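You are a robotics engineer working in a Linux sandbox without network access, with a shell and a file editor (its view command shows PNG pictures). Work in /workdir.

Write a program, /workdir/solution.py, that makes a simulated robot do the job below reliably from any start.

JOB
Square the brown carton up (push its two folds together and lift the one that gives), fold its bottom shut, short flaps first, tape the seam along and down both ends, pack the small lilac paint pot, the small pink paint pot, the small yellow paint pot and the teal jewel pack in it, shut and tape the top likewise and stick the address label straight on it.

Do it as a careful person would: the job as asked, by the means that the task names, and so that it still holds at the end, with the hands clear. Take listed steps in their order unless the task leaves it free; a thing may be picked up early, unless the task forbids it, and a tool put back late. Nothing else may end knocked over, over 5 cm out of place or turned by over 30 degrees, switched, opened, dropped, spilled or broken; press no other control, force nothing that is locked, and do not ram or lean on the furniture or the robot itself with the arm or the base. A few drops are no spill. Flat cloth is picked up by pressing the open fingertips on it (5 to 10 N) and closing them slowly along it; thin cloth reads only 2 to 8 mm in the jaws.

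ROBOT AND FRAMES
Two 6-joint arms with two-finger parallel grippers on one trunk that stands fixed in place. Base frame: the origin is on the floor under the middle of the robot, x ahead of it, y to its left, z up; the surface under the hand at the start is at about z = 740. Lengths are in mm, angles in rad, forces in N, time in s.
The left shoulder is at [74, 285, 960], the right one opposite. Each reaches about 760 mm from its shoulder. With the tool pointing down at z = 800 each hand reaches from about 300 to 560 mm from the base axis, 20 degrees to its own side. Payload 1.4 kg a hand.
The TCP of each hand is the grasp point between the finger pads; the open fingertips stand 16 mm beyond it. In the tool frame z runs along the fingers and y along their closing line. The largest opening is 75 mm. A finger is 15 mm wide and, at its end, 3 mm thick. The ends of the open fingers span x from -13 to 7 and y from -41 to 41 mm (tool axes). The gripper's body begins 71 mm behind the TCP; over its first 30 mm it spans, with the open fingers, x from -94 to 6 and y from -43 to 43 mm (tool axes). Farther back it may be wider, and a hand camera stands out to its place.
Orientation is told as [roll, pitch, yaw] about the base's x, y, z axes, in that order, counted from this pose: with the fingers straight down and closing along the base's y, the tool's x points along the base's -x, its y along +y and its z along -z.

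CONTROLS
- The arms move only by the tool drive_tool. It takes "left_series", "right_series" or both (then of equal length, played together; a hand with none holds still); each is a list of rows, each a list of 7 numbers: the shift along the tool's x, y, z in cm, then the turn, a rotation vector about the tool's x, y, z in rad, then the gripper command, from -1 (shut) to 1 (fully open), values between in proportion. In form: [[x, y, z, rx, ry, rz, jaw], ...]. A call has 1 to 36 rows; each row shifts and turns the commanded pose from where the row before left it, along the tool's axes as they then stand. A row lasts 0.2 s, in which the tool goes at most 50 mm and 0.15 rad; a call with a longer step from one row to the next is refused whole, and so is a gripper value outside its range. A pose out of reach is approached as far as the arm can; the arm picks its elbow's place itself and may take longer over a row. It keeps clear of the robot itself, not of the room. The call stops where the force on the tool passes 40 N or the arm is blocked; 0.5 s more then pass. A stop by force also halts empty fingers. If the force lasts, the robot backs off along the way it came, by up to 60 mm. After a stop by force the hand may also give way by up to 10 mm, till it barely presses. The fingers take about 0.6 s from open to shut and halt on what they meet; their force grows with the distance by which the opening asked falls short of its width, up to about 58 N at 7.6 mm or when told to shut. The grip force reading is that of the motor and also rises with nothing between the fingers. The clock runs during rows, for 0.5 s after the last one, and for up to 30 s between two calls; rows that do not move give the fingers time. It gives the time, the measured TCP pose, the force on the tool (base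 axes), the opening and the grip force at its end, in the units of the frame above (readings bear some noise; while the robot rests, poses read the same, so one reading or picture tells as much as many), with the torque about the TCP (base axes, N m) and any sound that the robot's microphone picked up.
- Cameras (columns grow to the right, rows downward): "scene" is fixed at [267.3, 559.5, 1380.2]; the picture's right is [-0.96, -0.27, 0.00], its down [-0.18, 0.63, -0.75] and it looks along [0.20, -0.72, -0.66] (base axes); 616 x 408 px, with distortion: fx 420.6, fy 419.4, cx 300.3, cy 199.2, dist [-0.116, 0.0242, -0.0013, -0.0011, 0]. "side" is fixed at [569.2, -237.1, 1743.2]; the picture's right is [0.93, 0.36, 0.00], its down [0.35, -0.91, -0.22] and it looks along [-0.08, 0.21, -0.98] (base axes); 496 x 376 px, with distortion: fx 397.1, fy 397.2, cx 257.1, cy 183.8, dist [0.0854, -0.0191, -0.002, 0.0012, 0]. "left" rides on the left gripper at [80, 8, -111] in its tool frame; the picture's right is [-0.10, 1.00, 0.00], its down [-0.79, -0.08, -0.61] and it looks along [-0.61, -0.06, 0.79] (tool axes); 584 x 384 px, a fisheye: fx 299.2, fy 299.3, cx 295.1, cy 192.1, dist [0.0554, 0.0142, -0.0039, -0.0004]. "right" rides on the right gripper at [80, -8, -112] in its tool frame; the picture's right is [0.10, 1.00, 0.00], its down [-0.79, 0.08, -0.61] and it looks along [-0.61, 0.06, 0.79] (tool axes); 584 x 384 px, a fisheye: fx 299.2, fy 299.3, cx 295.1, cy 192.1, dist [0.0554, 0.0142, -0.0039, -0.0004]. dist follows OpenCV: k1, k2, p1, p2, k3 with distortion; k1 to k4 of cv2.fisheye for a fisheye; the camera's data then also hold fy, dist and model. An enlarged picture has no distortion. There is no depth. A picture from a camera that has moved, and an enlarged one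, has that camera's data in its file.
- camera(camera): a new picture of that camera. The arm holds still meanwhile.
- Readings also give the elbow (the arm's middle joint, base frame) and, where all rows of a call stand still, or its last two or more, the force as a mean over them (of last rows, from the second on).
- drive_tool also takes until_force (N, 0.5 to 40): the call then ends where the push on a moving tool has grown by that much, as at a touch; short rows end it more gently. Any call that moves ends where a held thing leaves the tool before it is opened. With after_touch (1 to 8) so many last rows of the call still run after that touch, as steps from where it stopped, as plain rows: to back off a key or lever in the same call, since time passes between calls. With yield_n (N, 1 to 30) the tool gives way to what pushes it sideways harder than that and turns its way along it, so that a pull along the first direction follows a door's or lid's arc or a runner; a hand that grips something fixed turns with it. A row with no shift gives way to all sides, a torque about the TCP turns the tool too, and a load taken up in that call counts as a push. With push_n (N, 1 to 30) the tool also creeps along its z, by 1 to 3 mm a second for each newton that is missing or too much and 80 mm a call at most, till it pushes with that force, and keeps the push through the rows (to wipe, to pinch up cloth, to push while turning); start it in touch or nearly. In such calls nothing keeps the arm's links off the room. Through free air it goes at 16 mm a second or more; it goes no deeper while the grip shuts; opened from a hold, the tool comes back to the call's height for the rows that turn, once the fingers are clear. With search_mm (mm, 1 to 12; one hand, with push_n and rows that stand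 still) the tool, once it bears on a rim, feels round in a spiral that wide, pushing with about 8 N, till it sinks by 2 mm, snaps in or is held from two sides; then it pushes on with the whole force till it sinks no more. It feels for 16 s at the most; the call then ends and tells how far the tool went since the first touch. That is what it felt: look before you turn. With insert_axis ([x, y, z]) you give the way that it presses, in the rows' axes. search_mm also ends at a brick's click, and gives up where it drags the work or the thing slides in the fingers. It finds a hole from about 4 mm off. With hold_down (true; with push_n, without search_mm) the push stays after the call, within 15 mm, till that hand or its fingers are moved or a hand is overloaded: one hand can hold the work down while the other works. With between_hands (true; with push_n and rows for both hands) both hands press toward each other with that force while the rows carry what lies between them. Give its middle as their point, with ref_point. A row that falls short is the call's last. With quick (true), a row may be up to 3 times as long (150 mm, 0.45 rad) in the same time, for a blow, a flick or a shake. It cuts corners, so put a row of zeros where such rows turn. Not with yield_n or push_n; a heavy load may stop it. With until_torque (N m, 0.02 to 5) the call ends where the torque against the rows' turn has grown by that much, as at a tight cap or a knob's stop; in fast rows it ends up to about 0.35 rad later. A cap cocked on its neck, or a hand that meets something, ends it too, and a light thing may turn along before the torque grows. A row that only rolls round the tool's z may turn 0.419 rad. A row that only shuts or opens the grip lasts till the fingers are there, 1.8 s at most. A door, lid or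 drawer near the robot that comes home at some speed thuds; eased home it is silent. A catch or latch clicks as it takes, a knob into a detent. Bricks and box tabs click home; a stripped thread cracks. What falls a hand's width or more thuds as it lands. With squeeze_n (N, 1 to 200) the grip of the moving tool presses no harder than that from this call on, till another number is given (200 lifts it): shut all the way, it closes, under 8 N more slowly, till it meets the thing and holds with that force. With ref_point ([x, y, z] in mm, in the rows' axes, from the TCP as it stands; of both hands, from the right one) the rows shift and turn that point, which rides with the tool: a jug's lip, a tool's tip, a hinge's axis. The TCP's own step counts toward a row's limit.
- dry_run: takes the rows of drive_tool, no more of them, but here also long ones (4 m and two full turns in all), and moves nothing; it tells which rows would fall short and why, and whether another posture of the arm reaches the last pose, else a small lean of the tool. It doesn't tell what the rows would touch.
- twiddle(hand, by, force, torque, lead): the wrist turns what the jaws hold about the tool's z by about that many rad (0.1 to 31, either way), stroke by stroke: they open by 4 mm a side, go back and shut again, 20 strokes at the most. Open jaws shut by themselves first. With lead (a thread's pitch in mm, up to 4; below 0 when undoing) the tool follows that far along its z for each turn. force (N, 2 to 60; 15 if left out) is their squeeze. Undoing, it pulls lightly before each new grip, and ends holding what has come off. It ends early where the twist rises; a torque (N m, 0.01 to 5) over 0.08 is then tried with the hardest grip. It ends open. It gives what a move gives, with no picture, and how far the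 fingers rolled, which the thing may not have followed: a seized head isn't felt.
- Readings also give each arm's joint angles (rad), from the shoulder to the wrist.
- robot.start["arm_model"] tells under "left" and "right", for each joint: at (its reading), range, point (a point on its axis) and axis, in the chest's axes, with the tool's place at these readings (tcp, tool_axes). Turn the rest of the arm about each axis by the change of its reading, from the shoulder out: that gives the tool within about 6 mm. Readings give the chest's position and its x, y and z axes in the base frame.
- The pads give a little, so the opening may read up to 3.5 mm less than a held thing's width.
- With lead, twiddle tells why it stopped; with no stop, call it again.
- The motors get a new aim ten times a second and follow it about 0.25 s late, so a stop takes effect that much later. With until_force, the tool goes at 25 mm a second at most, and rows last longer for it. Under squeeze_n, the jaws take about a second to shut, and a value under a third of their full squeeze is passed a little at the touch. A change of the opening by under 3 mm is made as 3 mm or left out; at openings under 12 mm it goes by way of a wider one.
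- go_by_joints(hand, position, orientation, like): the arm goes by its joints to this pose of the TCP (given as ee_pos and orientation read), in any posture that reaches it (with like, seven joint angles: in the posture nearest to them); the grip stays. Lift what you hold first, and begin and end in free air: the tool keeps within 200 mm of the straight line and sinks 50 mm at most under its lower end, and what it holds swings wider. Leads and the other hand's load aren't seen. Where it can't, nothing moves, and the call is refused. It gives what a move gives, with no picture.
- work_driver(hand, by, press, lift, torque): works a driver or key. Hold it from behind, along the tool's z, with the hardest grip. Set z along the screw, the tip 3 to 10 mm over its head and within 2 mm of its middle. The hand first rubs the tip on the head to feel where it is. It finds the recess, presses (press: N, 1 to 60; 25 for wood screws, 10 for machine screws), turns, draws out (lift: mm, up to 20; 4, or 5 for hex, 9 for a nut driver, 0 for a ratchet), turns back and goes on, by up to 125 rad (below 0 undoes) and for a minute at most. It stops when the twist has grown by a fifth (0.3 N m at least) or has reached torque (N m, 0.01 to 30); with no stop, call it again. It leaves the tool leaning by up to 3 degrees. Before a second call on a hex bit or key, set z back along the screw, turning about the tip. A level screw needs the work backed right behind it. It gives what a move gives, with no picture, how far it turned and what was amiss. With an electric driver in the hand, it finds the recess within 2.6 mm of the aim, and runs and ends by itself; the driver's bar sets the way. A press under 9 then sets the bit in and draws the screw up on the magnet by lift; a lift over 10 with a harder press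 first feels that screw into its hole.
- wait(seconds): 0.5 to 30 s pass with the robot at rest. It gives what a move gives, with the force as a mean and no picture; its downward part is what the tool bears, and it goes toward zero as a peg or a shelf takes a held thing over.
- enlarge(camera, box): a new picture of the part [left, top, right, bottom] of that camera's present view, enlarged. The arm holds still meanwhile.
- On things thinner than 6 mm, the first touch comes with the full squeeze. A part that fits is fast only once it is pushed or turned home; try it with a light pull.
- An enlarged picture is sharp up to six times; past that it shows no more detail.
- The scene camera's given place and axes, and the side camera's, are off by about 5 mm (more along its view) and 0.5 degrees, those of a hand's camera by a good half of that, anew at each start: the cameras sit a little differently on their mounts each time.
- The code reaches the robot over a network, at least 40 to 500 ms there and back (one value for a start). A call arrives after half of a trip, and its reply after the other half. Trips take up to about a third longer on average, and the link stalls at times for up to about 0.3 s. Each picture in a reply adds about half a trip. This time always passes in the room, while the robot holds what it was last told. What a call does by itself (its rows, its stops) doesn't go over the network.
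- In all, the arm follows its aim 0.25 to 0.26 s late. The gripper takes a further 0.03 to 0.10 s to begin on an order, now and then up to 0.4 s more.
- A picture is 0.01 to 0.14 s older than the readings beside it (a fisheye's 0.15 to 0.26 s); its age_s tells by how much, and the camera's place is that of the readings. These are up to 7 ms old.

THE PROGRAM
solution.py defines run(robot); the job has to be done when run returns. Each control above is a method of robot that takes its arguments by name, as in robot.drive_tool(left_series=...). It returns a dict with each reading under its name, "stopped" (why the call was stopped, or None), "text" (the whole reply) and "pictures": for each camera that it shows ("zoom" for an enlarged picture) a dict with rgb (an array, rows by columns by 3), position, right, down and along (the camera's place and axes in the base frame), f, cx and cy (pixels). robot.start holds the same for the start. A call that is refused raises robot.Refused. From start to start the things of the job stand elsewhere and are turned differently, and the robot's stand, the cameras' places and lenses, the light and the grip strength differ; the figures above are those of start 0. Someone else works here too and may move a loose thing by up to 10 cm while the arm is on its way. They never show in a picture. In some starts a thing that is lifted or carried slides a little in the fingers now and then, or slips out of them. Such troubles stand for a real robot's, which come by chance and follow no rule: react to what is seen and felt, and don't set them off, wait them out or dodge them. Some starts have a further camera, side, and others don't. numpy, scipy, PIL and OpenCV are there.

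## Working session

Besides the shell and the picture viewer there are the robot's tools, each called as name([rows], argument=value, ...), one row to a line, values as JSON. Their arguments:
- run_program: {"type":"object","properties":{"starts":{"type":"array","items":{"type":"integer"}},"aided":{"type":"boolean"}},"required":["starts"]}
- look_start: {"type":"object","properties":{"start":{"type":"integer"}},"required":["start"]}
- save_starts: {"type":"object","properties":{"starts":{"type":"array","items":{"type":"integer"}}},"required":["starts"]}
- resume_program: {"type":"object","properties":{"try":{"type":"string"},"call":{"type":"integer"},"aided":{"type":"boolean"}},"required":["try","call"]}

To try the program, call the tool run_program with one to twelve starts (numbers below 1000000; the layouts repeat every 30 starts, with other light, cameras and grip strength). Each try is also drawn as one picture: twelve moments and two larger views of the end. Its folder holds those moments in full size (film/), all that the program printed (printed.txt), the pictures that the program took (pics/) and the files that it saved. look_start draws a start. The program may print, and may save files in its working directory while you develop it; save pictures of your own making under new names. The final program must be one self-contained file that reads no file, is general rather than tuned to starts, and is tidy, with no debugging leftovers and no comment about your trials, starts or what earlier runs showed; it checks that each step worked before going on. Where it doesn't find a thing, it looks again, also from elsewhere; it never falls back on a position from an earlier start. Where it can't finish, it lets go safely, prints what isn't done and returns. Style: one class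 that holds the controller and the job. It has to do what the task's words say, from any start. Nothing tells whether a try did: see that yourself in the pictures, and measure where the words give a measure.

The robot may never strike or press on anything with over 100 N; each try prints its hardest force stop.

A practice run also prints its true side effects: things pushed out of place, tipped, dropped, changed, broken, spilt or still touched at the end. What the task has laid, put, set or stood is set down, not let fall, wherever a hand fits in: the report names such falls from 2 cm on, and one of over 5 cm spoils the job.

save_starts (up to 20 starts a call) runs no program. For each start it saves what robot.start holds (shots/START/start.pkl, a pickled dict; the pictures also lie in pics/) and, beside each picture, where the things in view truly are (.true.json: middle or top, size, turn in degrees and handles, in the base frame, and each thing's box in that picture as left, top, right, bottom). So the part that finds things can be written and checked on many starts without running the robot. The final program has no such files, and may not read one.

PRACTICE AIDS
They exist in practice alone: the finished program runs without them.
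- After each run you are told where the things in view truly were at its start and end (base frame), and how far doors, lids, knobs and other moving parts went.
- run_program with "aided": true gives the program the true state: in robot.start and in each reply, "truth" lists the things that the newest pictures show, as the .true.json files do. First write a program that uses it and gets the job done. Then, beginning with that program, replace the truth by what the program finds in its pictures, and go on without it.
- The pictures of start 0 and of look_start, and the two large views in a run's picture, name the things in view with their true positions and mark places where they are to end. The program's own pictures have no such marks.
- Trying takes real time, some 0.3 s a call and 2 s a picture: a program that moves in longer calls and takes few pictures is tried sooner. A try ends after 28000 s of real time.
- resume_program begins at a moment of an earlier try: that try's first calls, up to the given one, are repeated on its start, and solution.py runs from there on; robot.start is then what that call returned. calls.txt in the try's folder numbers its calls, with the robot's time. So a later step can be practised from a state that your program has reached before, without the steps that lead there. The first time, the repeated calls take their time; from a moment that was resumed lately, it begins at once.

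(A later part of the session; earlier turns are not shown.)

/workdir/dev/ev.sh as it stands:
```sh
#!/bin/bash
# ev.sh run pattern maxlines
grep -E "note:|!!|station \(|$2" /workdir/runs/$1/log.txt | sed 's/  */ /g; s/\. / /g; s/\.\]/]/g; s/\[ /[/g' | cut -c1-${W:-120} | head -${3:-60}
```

```bash
cd /workdir; dev/ev.sh 126_start157 "> (open_blank|slide_blank|tip_up|relocate|draw_in|bring|spread|fold_)|saw (blank|carton|upended)" 62
```

```text
#30 saw blank (479 57 91°) [1] m0.86 err [-14.1 1.9] 1.1°
 station (375 56 103°) 
#30 t51 > slide_blank (375 56 103°)
#36 saw blank (481 57 90°) [1] m0.93 err [-12.4 2.5] 0.2°
#46 saw blank (385 62 101°) [1] m0.93 err [-12.3 2.5] 0.1°
 station (385 62 101°) stay
#46 t104 > open_blank 25
#51 saw blank (385 61 101°) [2] m0.95 err [-12.2 2.1] 0.0°
#56 note: 'stopped in row 4 (left hand): the force on the tool passed its limit at 40 N (the readings are from after the
#68 saw blank (388 43 102°) [1] m0.96 err [-12 1.7] 0.1°
 station (375 56 103°) 
#68 t142 > slide_blank (375 56 103°)
#74 saw blank (388 44 102°) [1] m0.92 err [-11.9 3.3] -0.2°
#84 saw blank (377 56 104°) [1] m0.91 err [-13.5 2.5] 0.4°
 station (377 56 104°) stay
#84 t164 > open_blank 25
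#90 saw blank (377 56 104°) [2] m0.93 err [-12.7 2 ] 0.3°
#106 saw blank (373 65 103°) [23] m0.87 err [-12 2.4] 0.7°
#106 t203 > open_blank 85
#112 saw blank (373 65 103°) [23] m0.88 err [-11.8 1.9] 0.5°
#137 saw blank (373 52 102°) [93] m0.80 err [-9.6 1.6] 0.3°
#137 t313 > tip_up
#143 saw blank (373 53 102°) [93] m0.77
#157 saw blank (373 53 102°) [93] m0.77 err [-25.3 -5.2] -2.7°
#163 saw carton (464 66 105°) [917 100 -1 -1 0 -1] m0.90 err [-7.7 -11.2] 0.3°
#163 t354 >> fold_shorts
 station (400 3 90°) 
#163 t354 >>> bring (400 3 90°)
#169 saw carton (462 66 105°) [917 101 -3 -0 2 -0] m0.82 err [-10.1 -11.2] 0.0°
#182 saw carton (484 12 126°) [917 104 3 -5 -0 2] m0.78 err [2.1 -15.5] 0.6°
 station (400 3 90°) 
#182 t382 >>> bring (400 3 90°)
#188 saw carton (480 13 126°) [917 105 1 -1 1 -0] m0.83 err [-2 -15.1] 0.9°
#201 saw carton (494 18 149°) [917 109 -1 -2 2 -2] m0.75 err [11.6 -17.5] 0.7°
 station (400 3 90°) 
#201 t407 >>> bring (400 3 90°)
#207 saw carton (493 17 149°) [917 114 -1 -1 -0 0] m0.83 err [11.3 -17.9] 0.9°
#220 saw carton (465 4 125°) [917 114 -2 -1 -2 1] m0.78 err [5.2 -27 ] 0.4°
#227 saw carton (462 4 126°) [917 113 -2 0 -0 -1] m0.75 err [2.1 -27 ] 0.6°
#246 saw carton (509 23 151°) [917 112 0 0 -0 -1] m0.83 err [12 -15.4] -0.2°
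 station (400 3 90°) 
#246 t480 >>> bring (400 3 90°)
#252 saw carton (508 23 151°) [917 113 -1 2 -1 -0] m0.81 err [11.1 -15.3] -0.3°
#265 saw carton (472 8 131°) [917 114 -2 -3 1 1] m0.91 err [6.2 -25.9] 1.6°
#272 saw carton (471 8 129°) [917 112 1 -0 -0 -1] m0.81 err [4.8 -25.6] 0.5°
#285 saw carton (515 30 157°) [917 110 0 -0 2 -1] m0.75 err [13.1 -14.7] 0.7°
 station (400 3 90°) 
#285 t544 >>> bring (400 3 90°)
#291 saw carton (515 30 157°) [917 113 -1 -1 1 -0] m0.77 err [13.1 -15.2] 1.3°
#304 saw carton (452 10 118°) [917 112 3 -2 0 -0] m0.62 err [3.5 -30.7] 3.7°
#305 note: None right hand out of reach, approached as far as the arm can: row 7 (row 7: the arm would meet the robot's 
#312 saw carton (447 12 114°) [917 112 2 -2 0 1] m0.76 err [-1.4 -29.1] 0.3°
#325 saw carton (482 10 133°) [917 115 -2 -4 -2 3] m0.75 err [7.3 -25.6] 0.5°
 station (400 3 90°) 
#325 t604 >>> bring (400 3 90°)
#331 saw carton (479 12 132°) [917 115 -2 -1 -1 1] m0.84 err [4.5 -23.7] 0.3°
#344 saw carton (470 0 121°) [917 114 -2 -1 -2 2] m0.72 err [2.6 -27.6] 0.9°
#351 saw carton (467 -0 121°) [917 112 -0 -1 1 0] m0.85 err [-0.3 -28.1] 0.6°
#364 saw carton (492 -0 136°) [917 113 -3 -8 -0 4] m0.73 err [10.5 -24.1] -0.4°
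 station (400 3 90°) 
#364 t660 >>> bring (400 3 90°)
#370 saw carton (489 2 136°) [917 114 -1 -1 -1 -0] m0.86 err [6.6 -21.9] -0.4°
```

```bash
cd /workdir; cmp solution.py v/final_121.py && echo same; wc -l src/*.py
```

```text
same
   274 src/a_math.py
    89 src/b_const.py
   317 src/b_see.py
   335 src/c_motion.py
   190 src/d_calib.py
   145 src/e_find.py
   131 src/f_plan.py
   226 src/g_goods.py
   175 src/h_erect.py
   185 src/i_fold.py
   333 src/j_tape.py
   142 src/k_pack.py
    86 src/l_label.py
    63 src/m_job.py
     4 src/z_run.py
  2695 total
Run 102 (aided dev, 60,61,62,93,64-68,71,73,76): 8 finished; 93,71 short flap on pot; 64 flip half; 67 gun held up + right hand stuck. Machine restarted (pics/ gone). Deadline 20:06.
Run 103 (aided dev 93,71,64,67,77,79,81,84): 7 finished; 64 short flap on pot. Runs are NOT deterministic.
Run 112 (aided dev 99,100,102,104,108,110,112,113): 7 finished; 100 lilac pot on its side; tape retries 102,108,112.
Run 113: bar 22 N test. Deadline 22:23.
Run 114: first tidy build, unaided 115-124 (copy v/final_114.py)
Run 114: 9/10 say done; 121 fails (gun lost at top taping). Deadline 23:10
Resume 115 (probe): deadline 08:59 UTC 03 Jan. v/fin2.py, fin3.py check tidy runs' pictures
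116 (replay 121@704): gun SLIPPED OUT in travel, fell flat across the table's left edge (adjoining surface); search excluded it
```

```bash
cd /workdir; cat src/h_erect.py
```

```text
    # ------------------------------------------------------------ from the flat blank to a standing carton

    def slide_blank(self, station):
        """Press a fingertip of each hand on the blank, the right one folding it flat if need be, and draw it to its place.

        Where one of them presses much harder than the other, it would pin the blank, so they are evened out.
        """
        def sliding(hand, x, azimuth, tilt):
            way = touch((x, 15, 750), aim(azimuth, tilt), -UP)
            ways = towed(way._replace(force=-4 * UP), self.places['blank'], station, 2.5)
            rises = [self.far_fold(a)[0] - self.far_fold(2)[0] for a in np.arange(self.places['blank'].shape[0], 12, -12)]
            down = [shifted(way, rise, force=-4 * UP) if hand == 'right' else shifted(way, rise + 20 * UP) for rise in rises]
            top = (down + [way])[0]._replace(force=STILL)
            return ([shifted(top, 60 * UP)], [shifted(top, 14 * UP)], down + [way._replace(force=-4 * UP)], ways,
                    [shifted(ways[-1], 10 * UP, force=STILL), shifted(ways[-1], 60 * UP, force=STILL)])

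        place, task = self.places['blank'], {}
        for h, xs in zip(HANDS, ((60, 20), (-190, -150))):
            ahead = bearing((place.at + station.at) / 2 - BASE[h]) - (place.yaw + station.yaw) / 2 + 15 * SIDE[h]
            task[h] = sliding, [(x, ahead + d, tilt) for tilt in (15, 30, 45, 58) for x in xs for d in (0, -25, 25)]
        plan = self.approach('blank', task)
        self.follow(plan, 1, hold=1)
        self.follow(plan, 2, step=6, hold=1)
        uneven = self.reply['left_ft_force'][2] - self.reply['right_ft_force'][2]
        relief = np.clip(uneven - np.clip(uneven, -5, 5), -6, 6) / 2
        for h in HANDS:
            plan[h][3] = [way._replace(force=way.force + SIDE[h] * relief * UP) for way in plan[h][3]]
        self.follow(plan, 3, step=10, swing=.05, hold=1)
        self.follow(plan, 4, step=15)
        self.note('blank', station._replace(shape=(2,)))
        self.inspect('blank')

    @staticmethod
    def far_fold(opening):
        """The fold that rises as the blank opens, and the push toward the other fold that keeps it rising."""
        fold = vec(SLACK - LENGTH / 2, 0, TABLE + BOARD) + WIDTH * heading(180 - opening)[[0, 2, 1]]
        return fold, unit(vec(SLACK + LENGTH / 2, 0, TABLE) - fold) * np.interp(opening, (8, 15, 25, 35, 50, 108), (22, 18, 13, 9, 6.5, 5))

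    def stopping(self, openings, azimuth, tilt):
        """The left fingertip, leaning away on the table, stops the lower layer at the near fold."""
        def stop(opening, push):
            R = lean(azimuth, -np.interp(opening, (50, 108), (32, 50)), tilt)
            return touch((SLACK + LENGTH / 2 + 5, 0, TABLE + 1.5), R, -UP, (-push, 0, -2 - .07 * push))

        way, last = (stop(a, 0)._replace(force=STILL) for a in (2, openings[-1]))
        return ([shifted(way, vec(8, 0, 60))], [shifted(way, vec(1, 0, 14))], [stop(2, 0), stop(2, 0), stop(2, 4)],
                [stop(a, self.far_fold(a)[1][0]) for a in openings],
                [last, shifted(last, vec(12, 0, 20)), shifted(last, vec(50, 0, 65))])

    def breaking(self, hand, azimuth, tilt):
        """The shut right fingers overhang the far fold, lift it and push till the layers part."""
        def wedge(opening, push):
            R = lean(azimuth, -6 - .1 * opening, tilt)
            return Way(self.far_fold(opening)[0] + BOARD * UP - R @ vec(1.5, 5.5, 4), R, 0, vec(push))

        rising = (9, 10, 15, 25, 35, 50, 65)
        if hand == 'left':
            legs = self.stopping((2, *rising), azimuth, tilt)
            first = legs[3][0]
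            legs[3][:2] = [first._replace(force=first.force * share) for share in (.4, self.effort)]
            legs[4][:0] = [legs[3][-1]._replace(force=legs[3][-1].force * share) for share in (.7, .5)]
            return legs
        way = wedge(2, STILL)
        return ([shifted(way, vec(-22, 0, 60))], [shifted(way, vec(-20, 0, 14))],
                [shifted(way, vec(-18, 0, 1)), wedge(2, (1, 0, -1)), wedge(2, (5, 0, -1))],
                [wedge(9, self.far_fold(9)[1] * .4)] + [wedge(a, self.far_fold(a)[1] * (self.effort if a == 9 else 1)) for a in rising],
                [wedge(48, (2, 0, -1)), wedge(36, STILL), shifted(wedge(30, STILL), vec(-20, 0, 15)), shifted(wedge(30, STILL), vec(-30, 0, 60))])

    def squaring(self, hand, azimuth, tilt):
        """The open right fingers straddle the far fold and take it over, beyond square."""
        R, now = lean(azimuth, 22, tilt), self.places['blank'].shape[0]

        def cradle(opening, force=STILL):
            fold = self.far_fold(opening)[0] + BOARD * UP
            return touch(fold + vec(-BOARD + 19 / math.tan(deg(max(opening, 90))), 0, -19) + 25 * R[:, 1], R, -UP, force, 50)

        now = now if now > 12 else 25
        openings = np.linspace(now + 6, 108, 7)
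        if hand == 'left':
            return self.stopping(openings, azimuth, tilt)
        way, square = cradle(now), cradle(90)
        return ([shifted(way, vec(-24, 0, 60))], [shifted(way, vec(-22, 0, 20))],
                [shifted(way, vec(-20, 0, 3)), cradle(now, (1, 0, -1)), cradle(now, (4, 0, -1))],
                [cradle(a, self.far_fold(a)[1] - 2 * UP) for a in openings], [cradle(108, (1, 0, -11))] * 3,
                [cradle(a, (1.5, 0, -push)) for a, push in ((118, 10), (126, 9), (131, 8))],
                [cradle(a, (0, 0, -2)) for a in (122, 108, 95)] + [shifted(square, vec(x, 0, z)) for x, z in ((-10, 6), (-45, 12), (-75, 50))])

    def open_blank(self, task, expected):
        """Push the blank's folds together; returns the angle at which it stays."""
        plan = self.approach('blank', task)
        self.follow(plan, 1, step=15)
        self.settle(*HANDS)
        self.follow(plan, 2, step=5, hold=1)
        if norm(self.reply['left_ft_force']) > 14:
            plan['left'] = self.anchored('left', plan['left'])
        self.follow(plan, 3, step=6)
        self.follow(plan, 4, step=12)
        if len(plan['right']) > 5:
            place = self.note('blank', self.places['blank']._replace(shape=(112,)))
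            aside = shifted(self.goal['left'], 60 * heading(place.yaw) + 60 * UP)
            if self.ease('left', [aside], ['blank']) > 0:
                self.move(left=aside)
            self.stand_by('left')
            self.follow(plan, 5, ['right'], step=6)
            for _ in range(2):
                self.call('wait', seconds=30)
            self.follow(plan, 6, ['right'], step=8)
        self.note('blank', self.places['blank']._replace(shape=(expected,)))
        return self.inspect('blank').shape[0]

    def tipping(self, hand, azimuth, tilt):
        """Pinched near its bottom flaps and lifted, the tube swings down onto its top flaps."""
        side, opening = SIDE[hand], max(self.places['blank'].shape[0], 80)
        R, inward = lean(azimuth, -42 * side, tilt), vec(-side, 0, 0)

        def pinch(y, z, gap=0, force=min(4.3 + .35 * self.slips, 5)):
            return touch((side * (113.5 + gap) - 25 / math.tan(deg(opening)), y, z), R, inward, force * inward)

        rising = (37, 800), (37, 840), (37, 880), (37, 900), (15, 903), (-10, 904), (-35, 901)
        return ([pinch(37, 860, 55, 0)], [pinch(37, 772, 22, 0), pinch(37, 768, 12, 0)], [pinch(37, 768)],
                [pinch(*point) for point in rising], [pinch(-35, 901, 0, 0), pinch(-35, 905, 45, 0)])

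    def tip_up(self, task):
        """Stand the tube up; False if it is still lying.

        The right fingertip lifts a little higher than the left one, which keeps the tube from folding up again;
        less so where the pinch already pushes the tube beyond square.
        """
        plan = self.approach('blank', task)
        self.follow(plan, 1, step=15)
        self.settle(*HANDS)
        self.follow(plan, 2, step=4, hold=4)
        lying = self.places['blank']
        pinched = self.track(self.pictures_of(self.middle('blank')), 'blank') or lying
        higher = np.clip(8 - .8 * (pinched.shape[0] - lying.shape[0]) + (0, -4, 4)[self.slips % 3], -5, 12)
        plan['right'][3] = [shifted(way, UP * np.interp(way.p[2], (832, 912), (higher, 0))) for way in plan['right'][3]]
        self.follow(plan, 3, step=9, hold=2)
        self.follow(plan, 4, step=12)
        standing = Place(lying.at + turn('z', lying.yaw) @ vec(-2, -85, 0), lying.yaw, (RIM['bottom'], 180 - lying.shape[0], 0, 0, 0, 0))
        return self.tell_apart({'blank': lying, 'carton': standing}) == 'carton'

    def erect(self):
        """Square the blank up and stand it on its top flaps."""
        def gripping(hand, azimuth, tilt):
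            R, out = lean(azimuth, -42 * SIDE[hand], tilt), vec(SIDE[hand], 0, 0)
            return out @ R[:, 0] < -.17 and beside(R, out)

        def crept(hand, *style):
            return [[shifted(way, vec(12 * (hand == 'left'), 0, 0)) for way in leg] for leg in self.squaring(hand, *style)]

        stops = [(-90 + d, tilt) for tilt in (5, 20, 30) for d in (0, -20, 20)]
        pinches = [(-90 + d, tilt) for tilt in (20, 30, 10, 0, 40, -10) for d in (0, -6, 6, -12, 12, -19, 19)]
        breaking = {'left': (self.breaking, stops), 'right': (self.breaking, [(-90, tilt) for tilt in (12, 22, 32, 42)])}
        squaring = {'left': (self.squaring, stops), 'right': (self.squaring, [(-90, tilt) for tilt in (15, 25, 35, 45, 5)])}
        tipping = {h: (self.tipping, [style for style in pinches if gripping(h, *style)]) for h in HANDS}
        ideal = Place(vec(*WORK, 0) + self.inward + vec(0, 10 + 2 * self.table.yaw, 0), 95 + self.table.yaw / 2)
        feet = np.c_[np.vstack([lattice((-95, 95), (-105, 105)), [(-170, 0)]]), np.zeros(5)]
        tasks = [breaking, {h: (crept, styles) for h, (_, styles) in squaring.items()}, tipping]
        for k in range(9):
            if 'carton' in self.places:
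                return
            opening = self.places['blank'].shape[0]
            to_do = [tipping] if opening > 76 else [squaring, tipping]
            if opening < 13 or self.rehearse('blank', self.places['blank'], to_do)[0] < max(-4 * k, -14):
                self.position('blank', self.slide_blank, ideal, range(-24, 25, 8), tasks, feet, TIPPED)
                if k == 0:
                    self.gather()
            opening = self.places['blank'].shape[0]
            if opening > 76:
                self.slips += not self.tip_up(tipping)
            else:
                opened = self.open_blank(*((breaking, 25) if opening < 13 else (squaring, 85))) > 13
                self.effort = 1.1 if opened else min(self.effort + .15, 1.4)
        raise Trouble('the carton does not square up')
```

```bash
cd /workdir; cat src/i_fold.py src/m_job.py; cat src/b_const.py
```

```text
    # ------------------------------------------------------------ moving the carton and folding its flaps

    @staticmethod
    def pinches(out, ahead):
        """Tool axes for a fingertip on a wall that faces out, the handiest first. Its back edge would slip."""
        styles = itertools.product(range(-90, 91, 10), (0, 25, -25, 40, -40, 50, -50, 65, -65), range(-15, 91, 15))
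        styles = sorted(styles, key=lambda style: abs(style[0]) + abs(style[1]) + abs(style[2] - 30))
        return [R for swing, sideways, tilt in styles for R in [lean(ahead + swing, sideways, tilt)] if out @ R[:, 0] < -.08 and beside(R, out)]

    def sliding(self, hand, end, out, R):
        now = self.places['carton']
        way = touch(out * (113.5, 78.5, 0) + UP * min(now.shape[0] - 28, 840), R, -out, -4.5 * out)
        ways, away = towed(way, now, end, .4 + .2 * len(self.packed)), turn('z', end.yaw - now.yaw) @ out
        return ([shifted(way, 45 * out + 15 * UP, force=STILL)], [shifted(way, 12 * out, force=STILL)], [way], ways,
                [shifted(ways[-1], gap * away, force=STILL) for gap in (0, 40)])

    def stage(self, station):
        """How far toward a place the carton can be slid with one pinch, and the task of doing so."""
        now, best, least = self.places['carton'], None, -15
        for share in vec(1, .8, .65, .5, .35, .2) * min(1, 60 / abs(station.yaw - now.yaw + 1e-6)):
            end = now._replace(at=now.at + (station.at - now.at) * share, yaw=now.yaw + (station.yaw - now.yaw) * share)
            yaw = (now.yaw + end.yaw) / 2
            for wall in sorted(range(-180, 181, 90), key=lambda wall: abs(wall + yaw - 90))[:2]:
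                task = {h: (self.sliding, [(end, out, R) for R in self.pinches(out, bearing((now.at + end.at) / 2 - BASE[h]) - yaw)])
                        for h in HANDS for out in [SIDE[h] * heading(wall)]}
                value = self.rehearse('carton', now, [task], GOODS, least + 3)[0]
                if value > least + 3:
                    best, least = (share, end, task), value
                if least > 6:
                    return best
        if best is None:
            raise Trouble('the hands cannot get at the carton')
        return best

    def bring(self, station):
        """Pinch the carton between a fingertip of each hand and slide it to its place, in stages if need be."""
        for _ in range(5):
            share, end, task = self.stage(station)
            self.clear_for('carton', task)
            plan = self.approach('carton', task)
            self.follow(plan, 1, step=15)
            self.settle(*HANDS, tries=1)
            self.follow(plan, 2, step=4, hold=2)
            self.follow(plan, 3, step=9, swing=.05, hold=2)
            self.follow(plan, 4, step=12)
            self.note('carton', end)
            self.locate('carton')
            if share == 1:
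                return

    def usual(self, at, yaw):
        """A place for the carton, by default where both arms work, moved to the right where the tape gun has little room."""
        at = WORK + self.inward[:2] if at is None else at
        return Place(vec(*at, 0) - vec(0, .35, 0) * max(145 - self.inset(vec(400, 300, 0)), 0), yaw)

    def set_up(self, yaw, swings, tasks, at=None, overhang=15, **options):
        """Have the carton stand where some tasks can be done."""
        feet = np.c_[lattice((overhang - 114, 114 - overhang), (overhang - 79, 79 - overhang)), np.zeros(4)]
        self.position('carton', self.bring, self.usual(at, yaw), swings, tasks, feet, **options)

    def expect(self, short=None, long=None):
        """Note the angle at which the short or the long flaps should now stand."""
        place = self.places['carton']
        flaps = [old if new is None else new for old, new in zip(place.shape[2:], (long, short) * 2)]
        self.note('carton', place._replace(shape=(*place.shape[:2], *flaps)))

    def read_flaps(self, *angles):
        """See at which of some angles each long flap stands."""
        views, place = self.pictures_of(self.middle('carton')), self.places['carton']
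        starts = [place._replace(shape=(*place.shape[:2], right, 90, left, 90)) for right in angles for left in angles]
        self.note('carton', max((fit(views, standing_carton, start, (6, *KINDS['carton'].spread)) for start in starts),
                                key=lambda place: place.match))

    def tucking(self, hand, swing, level):
        """A fingertip takes a short flap over and on down, so that it springs back no higher than level.

        It starts out level: on its back edge it would slip, and let the tube fold up.
        """
        side, rim = SIDE[hand], self.places['carton'].shape[0]

        def push(angle, force=0, gap=0, tilt=level):
            out, on = hinged(vec(-side, 0, 0), angle)
            R = aim(90 + 90 * side + swing * np.interp(angle, (20, 70), (1, .3)),
                    np.interp(angle, (0, 18, 35, 60, 90, 120, 150), (tilt, tilt - 11, tilt - 29, 56, 50, 32, 15)))
            return touch(vec(111.8 * side, 0, rim - 4) + 60 * out - (2 + gap) * on, R, on, force * on)

        return ([shifted(push(0, gap=40), 15 * UP)], [push(0, gap=10)], [push(0, 2), push(18, 4), push(35, 5)],
                [push(a, 5) for a in (55, 75, 90, 105, 120, 135, 150)],
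                [push(a) for a in (135, 120, 105, 90, 60)] + [shifted(push(0, gap=25, tilt=50), 30 * UP)])

    def lag(self, plan, leg):
        """How far a hand has stayed behind at the end of a leg, in the direction in which it pushes."""
        return max((legs[leg][-1].p - self.pose(h)[0]) @ unit(legs[leg][-1].force) for h, legs in plan.items())

    def fold_shorts(self):
        """Fold both short flaps in together; long flaps that lean into their way are first drawn apart.

        A flap that meets the goods before it is right down is held there till its crease has set.
        """
        task = {h: (self.tucking, [(swing * SIDE[h], level) for level in (96, 91) for swing in (12, 18, 24)]) for h in HANDS}
        blocked = False
        for _ in range(4):
            if blocked or max(self.places['carton'].shape[2::2]) > 4.5:
                self.spread()
            self.set_up(90, (0, -5, 5, -10, 10, 15), [task])
            plan = self.approach('carton', task)
            self.follow(plan, 1, step=15)
            self.settle(*HANDS, tries=1)
            blocked = self.follow(plan, 2, step=8, hold=2) or self.lag(plan, 2) > 15
            if blocked:
                self.move(**{h: legs[1] + legs[0] for h, legs in plan.items()}, step=12)
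                self.inspect('carton')
                continue
            folded = not self.follow(plan, 3, step=8, hold=10) and self.lag(plan, 3) < 22
            if folded and self.lag(plan, 3) > 8:
                self.call('wait', seconds=30)
            self.follow(plan, 4, step=14)
            self.expect(short=90)
            self.locate('carton')
            if folded:
                return
        raise Trouble('the short flaps do not go down')

    def edging(self, hand, angles, azimuth, tilt):
        """Level fingers bear on a long flap's edge and draw it through some angles."""
        side, shape = SIDE[hand], self.places['carton'].shape
        rim, now = shape[0], np.clip(shape[3 + side], 0, 50)

        def edge(angle):
            out, on = hinged(vec(0, -side, 0), angle)
            R = aim(azimuth, np.interp(angle, (68, 90), (tilt, 78)))
            point = vec(15 * side, 77 * side, rim) + FLAP * out - on * np.interp(angle, (0, 30), (0, 1.7))
            draw = 7.5 * np.clip((angle - now) / (8 + .6 * now), -.5, 1)
            return Way(point - R @ vec(7, 0, 3), R, 0, on * draw - out * np.interp(angle, (0, 20, 70), (11, 9, 0)))

        first, last, clear = edge(now), edge(angles[-1]), np.interp(angles[-1], (0, 90), (35, 75))
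        return ([shifted(first, 48 * UP, force=STILL)], [shifted(first, 9 * UP, force=STILL)], [first],
                [edge(max(angle, now) if angle > 0 else angle) for angle in angles],
                [shifted(last, shift, force=STILL) for shift in (20 * UP, clear * UP, vec(0, 70 * side, clear + 20))])

    def drawing(self, *angles):
        return {h: (self.edging, [(angles, azimuth, tilt) for tilt in (92, 86) for azimuth in azimuths])
                for h, azimuths in zip(HANDS, ((-90, -78, -102, -66), (66, 59, 53)))}

    def draw_longs(self, task):
        """Draw both long flaps together; returns by how much each hand has stayed too high.

        A hand that sinks past its flap's edge comes up again and reaches farther in.
        """
        plan, across = self.approach('carton', task), heading(self.places['carton'].yaw + 90)
        for last in (False, False, True):
            self.follow(plan, 1, step=15, hold=1)
            self.settle(*HANDS)
            self.follow(plan, 2, hold=1)
            missed = [h for h in HANDS if self.pose(h)[0][2] < self.goal[h].p[2] - 18]
            if last or not missed:
                break
            self.move(**{h: [shifted(legs[1][0], 8 * SIDE[h] * across * (h in missed)), legs[0][0]] for h, legs in plan.items()}, step=12)
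            for h in missed:
                plan[h] = [[shifted(way, -8 * SIDE[h] * across) for way in leg] for leg in plan[h]]
        self.follow(plan, 3, step=6, hold=10)
        above = vec([self.pose(h)[0][2] - plan[h][3][-1].p[2] for h in HANDS])
        self.follow(plan, 4, step=14)
        return above

    def spread(self):
        task = self.drawing(-5, -10, -14)
        self.set_up(28, range(-12, 19, 6), [task])
        self.draw_longs(task)
        self.expect(long=-5)
        self.inspect('carton')

    def fold_longs(self, later, sweep):
        """Crease both long flaps shut together; they spring back about half way."""
        task = self.drawing(8, 16, 26, 38, 50, 62, 76, 90)
        for _ in range(3):
            self.set_up(28, range(-12, 19, 6), [task, *later], sweep=sweep)
            above = self.draw_longs(task)
            if -9 < above.min() and above.max() < 27:
                self.expect(long=47)
                return self.inspect('carton')
            self.read_flaps(47, 5)
            self.inspect('carton')
        raise Trouble('the long flaps do not fold')

    # ------------------------------------------------------------ the whole job

    def prepare(self):
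        """Calibrate the arms and cameras, and find everything."""
        if not self.places:
            self.begin()
            shots = self.survey()
            self.swing_to(**self.park)
            self.calibrate(shots)
            self.map_table(shots)
        for name in ('blank', 'tape gun', 'label', *GOODS):
            if name not in self.places:
                self.seek(name)
        self.gun_home = self.places['tape gun']
        self.settle_in()

    def settle_in(self):
        """Where the table is set far to the left, the work moves in from its edge and the left hand packs."""
        self.inward = max(100 - self.inset(vec(*WORK, 0)), 0) * heading(self.table.yaw + 30)
        self.porter = 'right' if self.inset(vec(*PACKING['right'], 0)) > 0 else 'left'

    def withdraw(self):
        """Stop pressing, set down what the hands hold, and take them clear."""
        self.move(**dict.fromkeys(HANDS, Way(force=STILL)), hold=2)
        if self.load['left']:
            self.stand_by('right')
            self.lay_gun(self.gun_rest or self.gun_home)
        if self.held:
            self.set_down()
        for h in HANDS:
            self.stand_by(h)

    def work(self):
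        """Do the steps in turn; after a setback, withdraw and take the step up again where it stands."""
        steps = {'find the things': self.prepare,
                 'square the carton up': self.erect,
                 'shut and tape the bottom': lambda: self.close('bottom', self.turning(), ROLLED),
                 'turn the carton over': self.flip,
                 'pack the goods': self.pack,
                 'shut and tape the top': lambda: self.close('top', self.labelling()),
                 'stick the label on': self.stick_label,
                 'put the tape gun back': self.return_gun}
        undone = []
        for what, step in steps.items():
            if undone and (step != self.return_gun or self.gun_rest is None) or not self.persist(what, step):
                undone.append(what)
        if not self.held and not self.load[self.porter]:
            self.cargo[self.porter] = None
        self.persist('take the hands clear', self.withdraw)
        print('Not done: ' + ', '.join(undone) if undone else 'The parcel is packed, taped and labelled.')

    def persist(self, what, step, tries=3):
        for _ in range(tries):
            try:
                if self.upset:
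                    self.withdraw()
                self.upset = False
                step()
                return True
            except Exception as trouble:
                print(f'Trying to {what}: {trouble}')
                self.upset = True
        return False
# ---------------------------------------------------------------- hands and things

GOODS = ('lilac pot', 'pink pot', 'yellow pot', 'jewel pack')
OPEN = 75.0
FINGERTIPS = vec([7, -38.5, 15.3], [7, 38.5, 15.3])     # as a hand camera sees the open ones
TIP_CORNERS = vec([(x, y, 16) for x in (-4, 7) for y in (-2.5, 2.5)])
CHEST = block(np.zeros(3), np.eye(3), (-200, -440, 780), (168, 440, 865))
SHOULDER = {h: block(BASE[h], np.eye(3), (-52, -52, -100), (52, 52, 70)) for h in HANDS}
PARK = {h: Way(vec(215, 385 * SIDE[h], 1020), aim(0, 12)) for h in HANDS}
SURVEY = {
    'left': [[.43, .52, 1.35, .71, 2.29, -.28], [.65, -.37, 2.29, .6, 2.1, -1.39],
             [.18, .41, 2.66, -1.34, 1.64, -1.84], [-.17, -.12, 1.73, 1.08, 1.18, .99],
             [.74, -.3, 2.6, .19, 2.13, 1.3], [-.15, .57, 2.24, -.96, .66, 1.5],
             [-.41, -.43, 2.53, .67, .66, -.94], [-.28, .81, 1.29, .96, .31, -.84]],
    'right': [[-.17, .23, 2.06, .7, .53, .36], [.07, .01, 2.75, -.88, .53, 1.69],
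              [.59, -.4, 2.08, .74, 1.48, 1.54], [0, 1, .95, 1.09, .37, .18],
              [-.43, -.14, 2.86, -.68, .49, -1.89], [.83, -.01, 2.78, -.66, 2.13, -1.55],
              [-.12, -.2, 1.81, 1.11, 1.12, -1.8], [.4, .47, 1.1, .95, 1.68, -.52]]}
# Spread of the errors: shift and turn of a fixed camera or an arm's base; for an arm also its
# joint offsets and the shift and turn of its camera.
HAND_SPREAD = vec([6] * 3 + [.008, .008, .002] + [.015] * 3 + [.04] * 3 + [3] * 3 + [.005] * 3)
FIXED_SPREAD = vec([7] * 3 + [.009] * 3)


WORK = vec(400, 20)                                     # where both arms work best
PACKING = {'left': vec(440, 200), 'right': vec(380, -40)}      # where a hand gets upright into the carton
TIPPED = [((-114, -164, TABLE), (114, -6, 993))]        # what the blank fills once it is stood up
ROLLED = [((-64, -79, TABLE), (164, 79, 920))]          # and the carton as it is turned over
STILL = np.zeros(3)
NOTHING = np.zeros((0, 4))
SLACK = 8                                               # by which the blank slides up to the left fingertip
LABEL_ASIDE = 30                                        # from the seam to the label's middle
BAR = 22                                                # N with which a hand holds the carton down for taping
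STEEP = 30                                              # greatest tilt of a grasp that suits the packing
AMPLE = 14                                              # mm of room that are enough for any move


def tip_at(point, R, force=STILL, jaw=0):
    return Way(vec(point) - 16 * R[:, 2], R, jaw, vec(force))


def touch(point, R, toward, force=STILL, jaw=0):
    """The way whose fingertip bears on a face at the point, coming at it along toward."""
    weight = np.exp(TIP_CORNERS @ (toward @ R) / 1.5)
    return Way(vec(point) - R @ (weight @ TIP_CORNERS / weight.sum()), R, jaw, vec(force))


def shifted(way, shift, **changes):
    return way._replace(p=way.p + shift, **changes)


def carried(place, ways):
    """Ways given in a thing's frame, in the base frame."""
    G = turn('z', place.yaw)
    return [way._replace(p=place.at + G @ way.p, R=G @ way.R, force=G @ way.force) for way in ways]


def towed(way, start, end, drag=0):
    """Ways that take a hand along with a thing from one place to another, in the frame of the first."""
    shift, swing = (end.at - start.at) @ turn('z', start.yaw), end.yaw - start.yaw
    ways = [carried(Place(shift * share, swing * share), [way])[0] for share in np.linspace(0, 1, 5)]
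    return [w._replace(force=w.force + drag * unit(ways[-1].p - way.p + 1e-6)) for w in ways]


def hinged(inward, angle):
    """For a flap folded inward by an angle: the direction from its hinge to its edge, and that of folding on."""
    sin, cos = math.sin(deg(angle)), math.cos(deg(angle))
    return inward * sin + UP * cos, inward * cos - UP * sin


def beside(R, out):
    """Whether a shut hand with its fingertip on a wall keeps clear of that wall."""
    spheres = gripper(0)
    points = (spheres[:, :3] - 16 * UP) @ R.T
    return (points @ out - spheres[:, 3] + 7 > .12 * norm(points)).all()


class Trouble(Exception):
    """A step cannot be done."""


class HeldUp(Trouble):
    """An arm does not get to where it should go."""


class Slipped(Trouble):
    """A hand has lost what it was carrying."""
```

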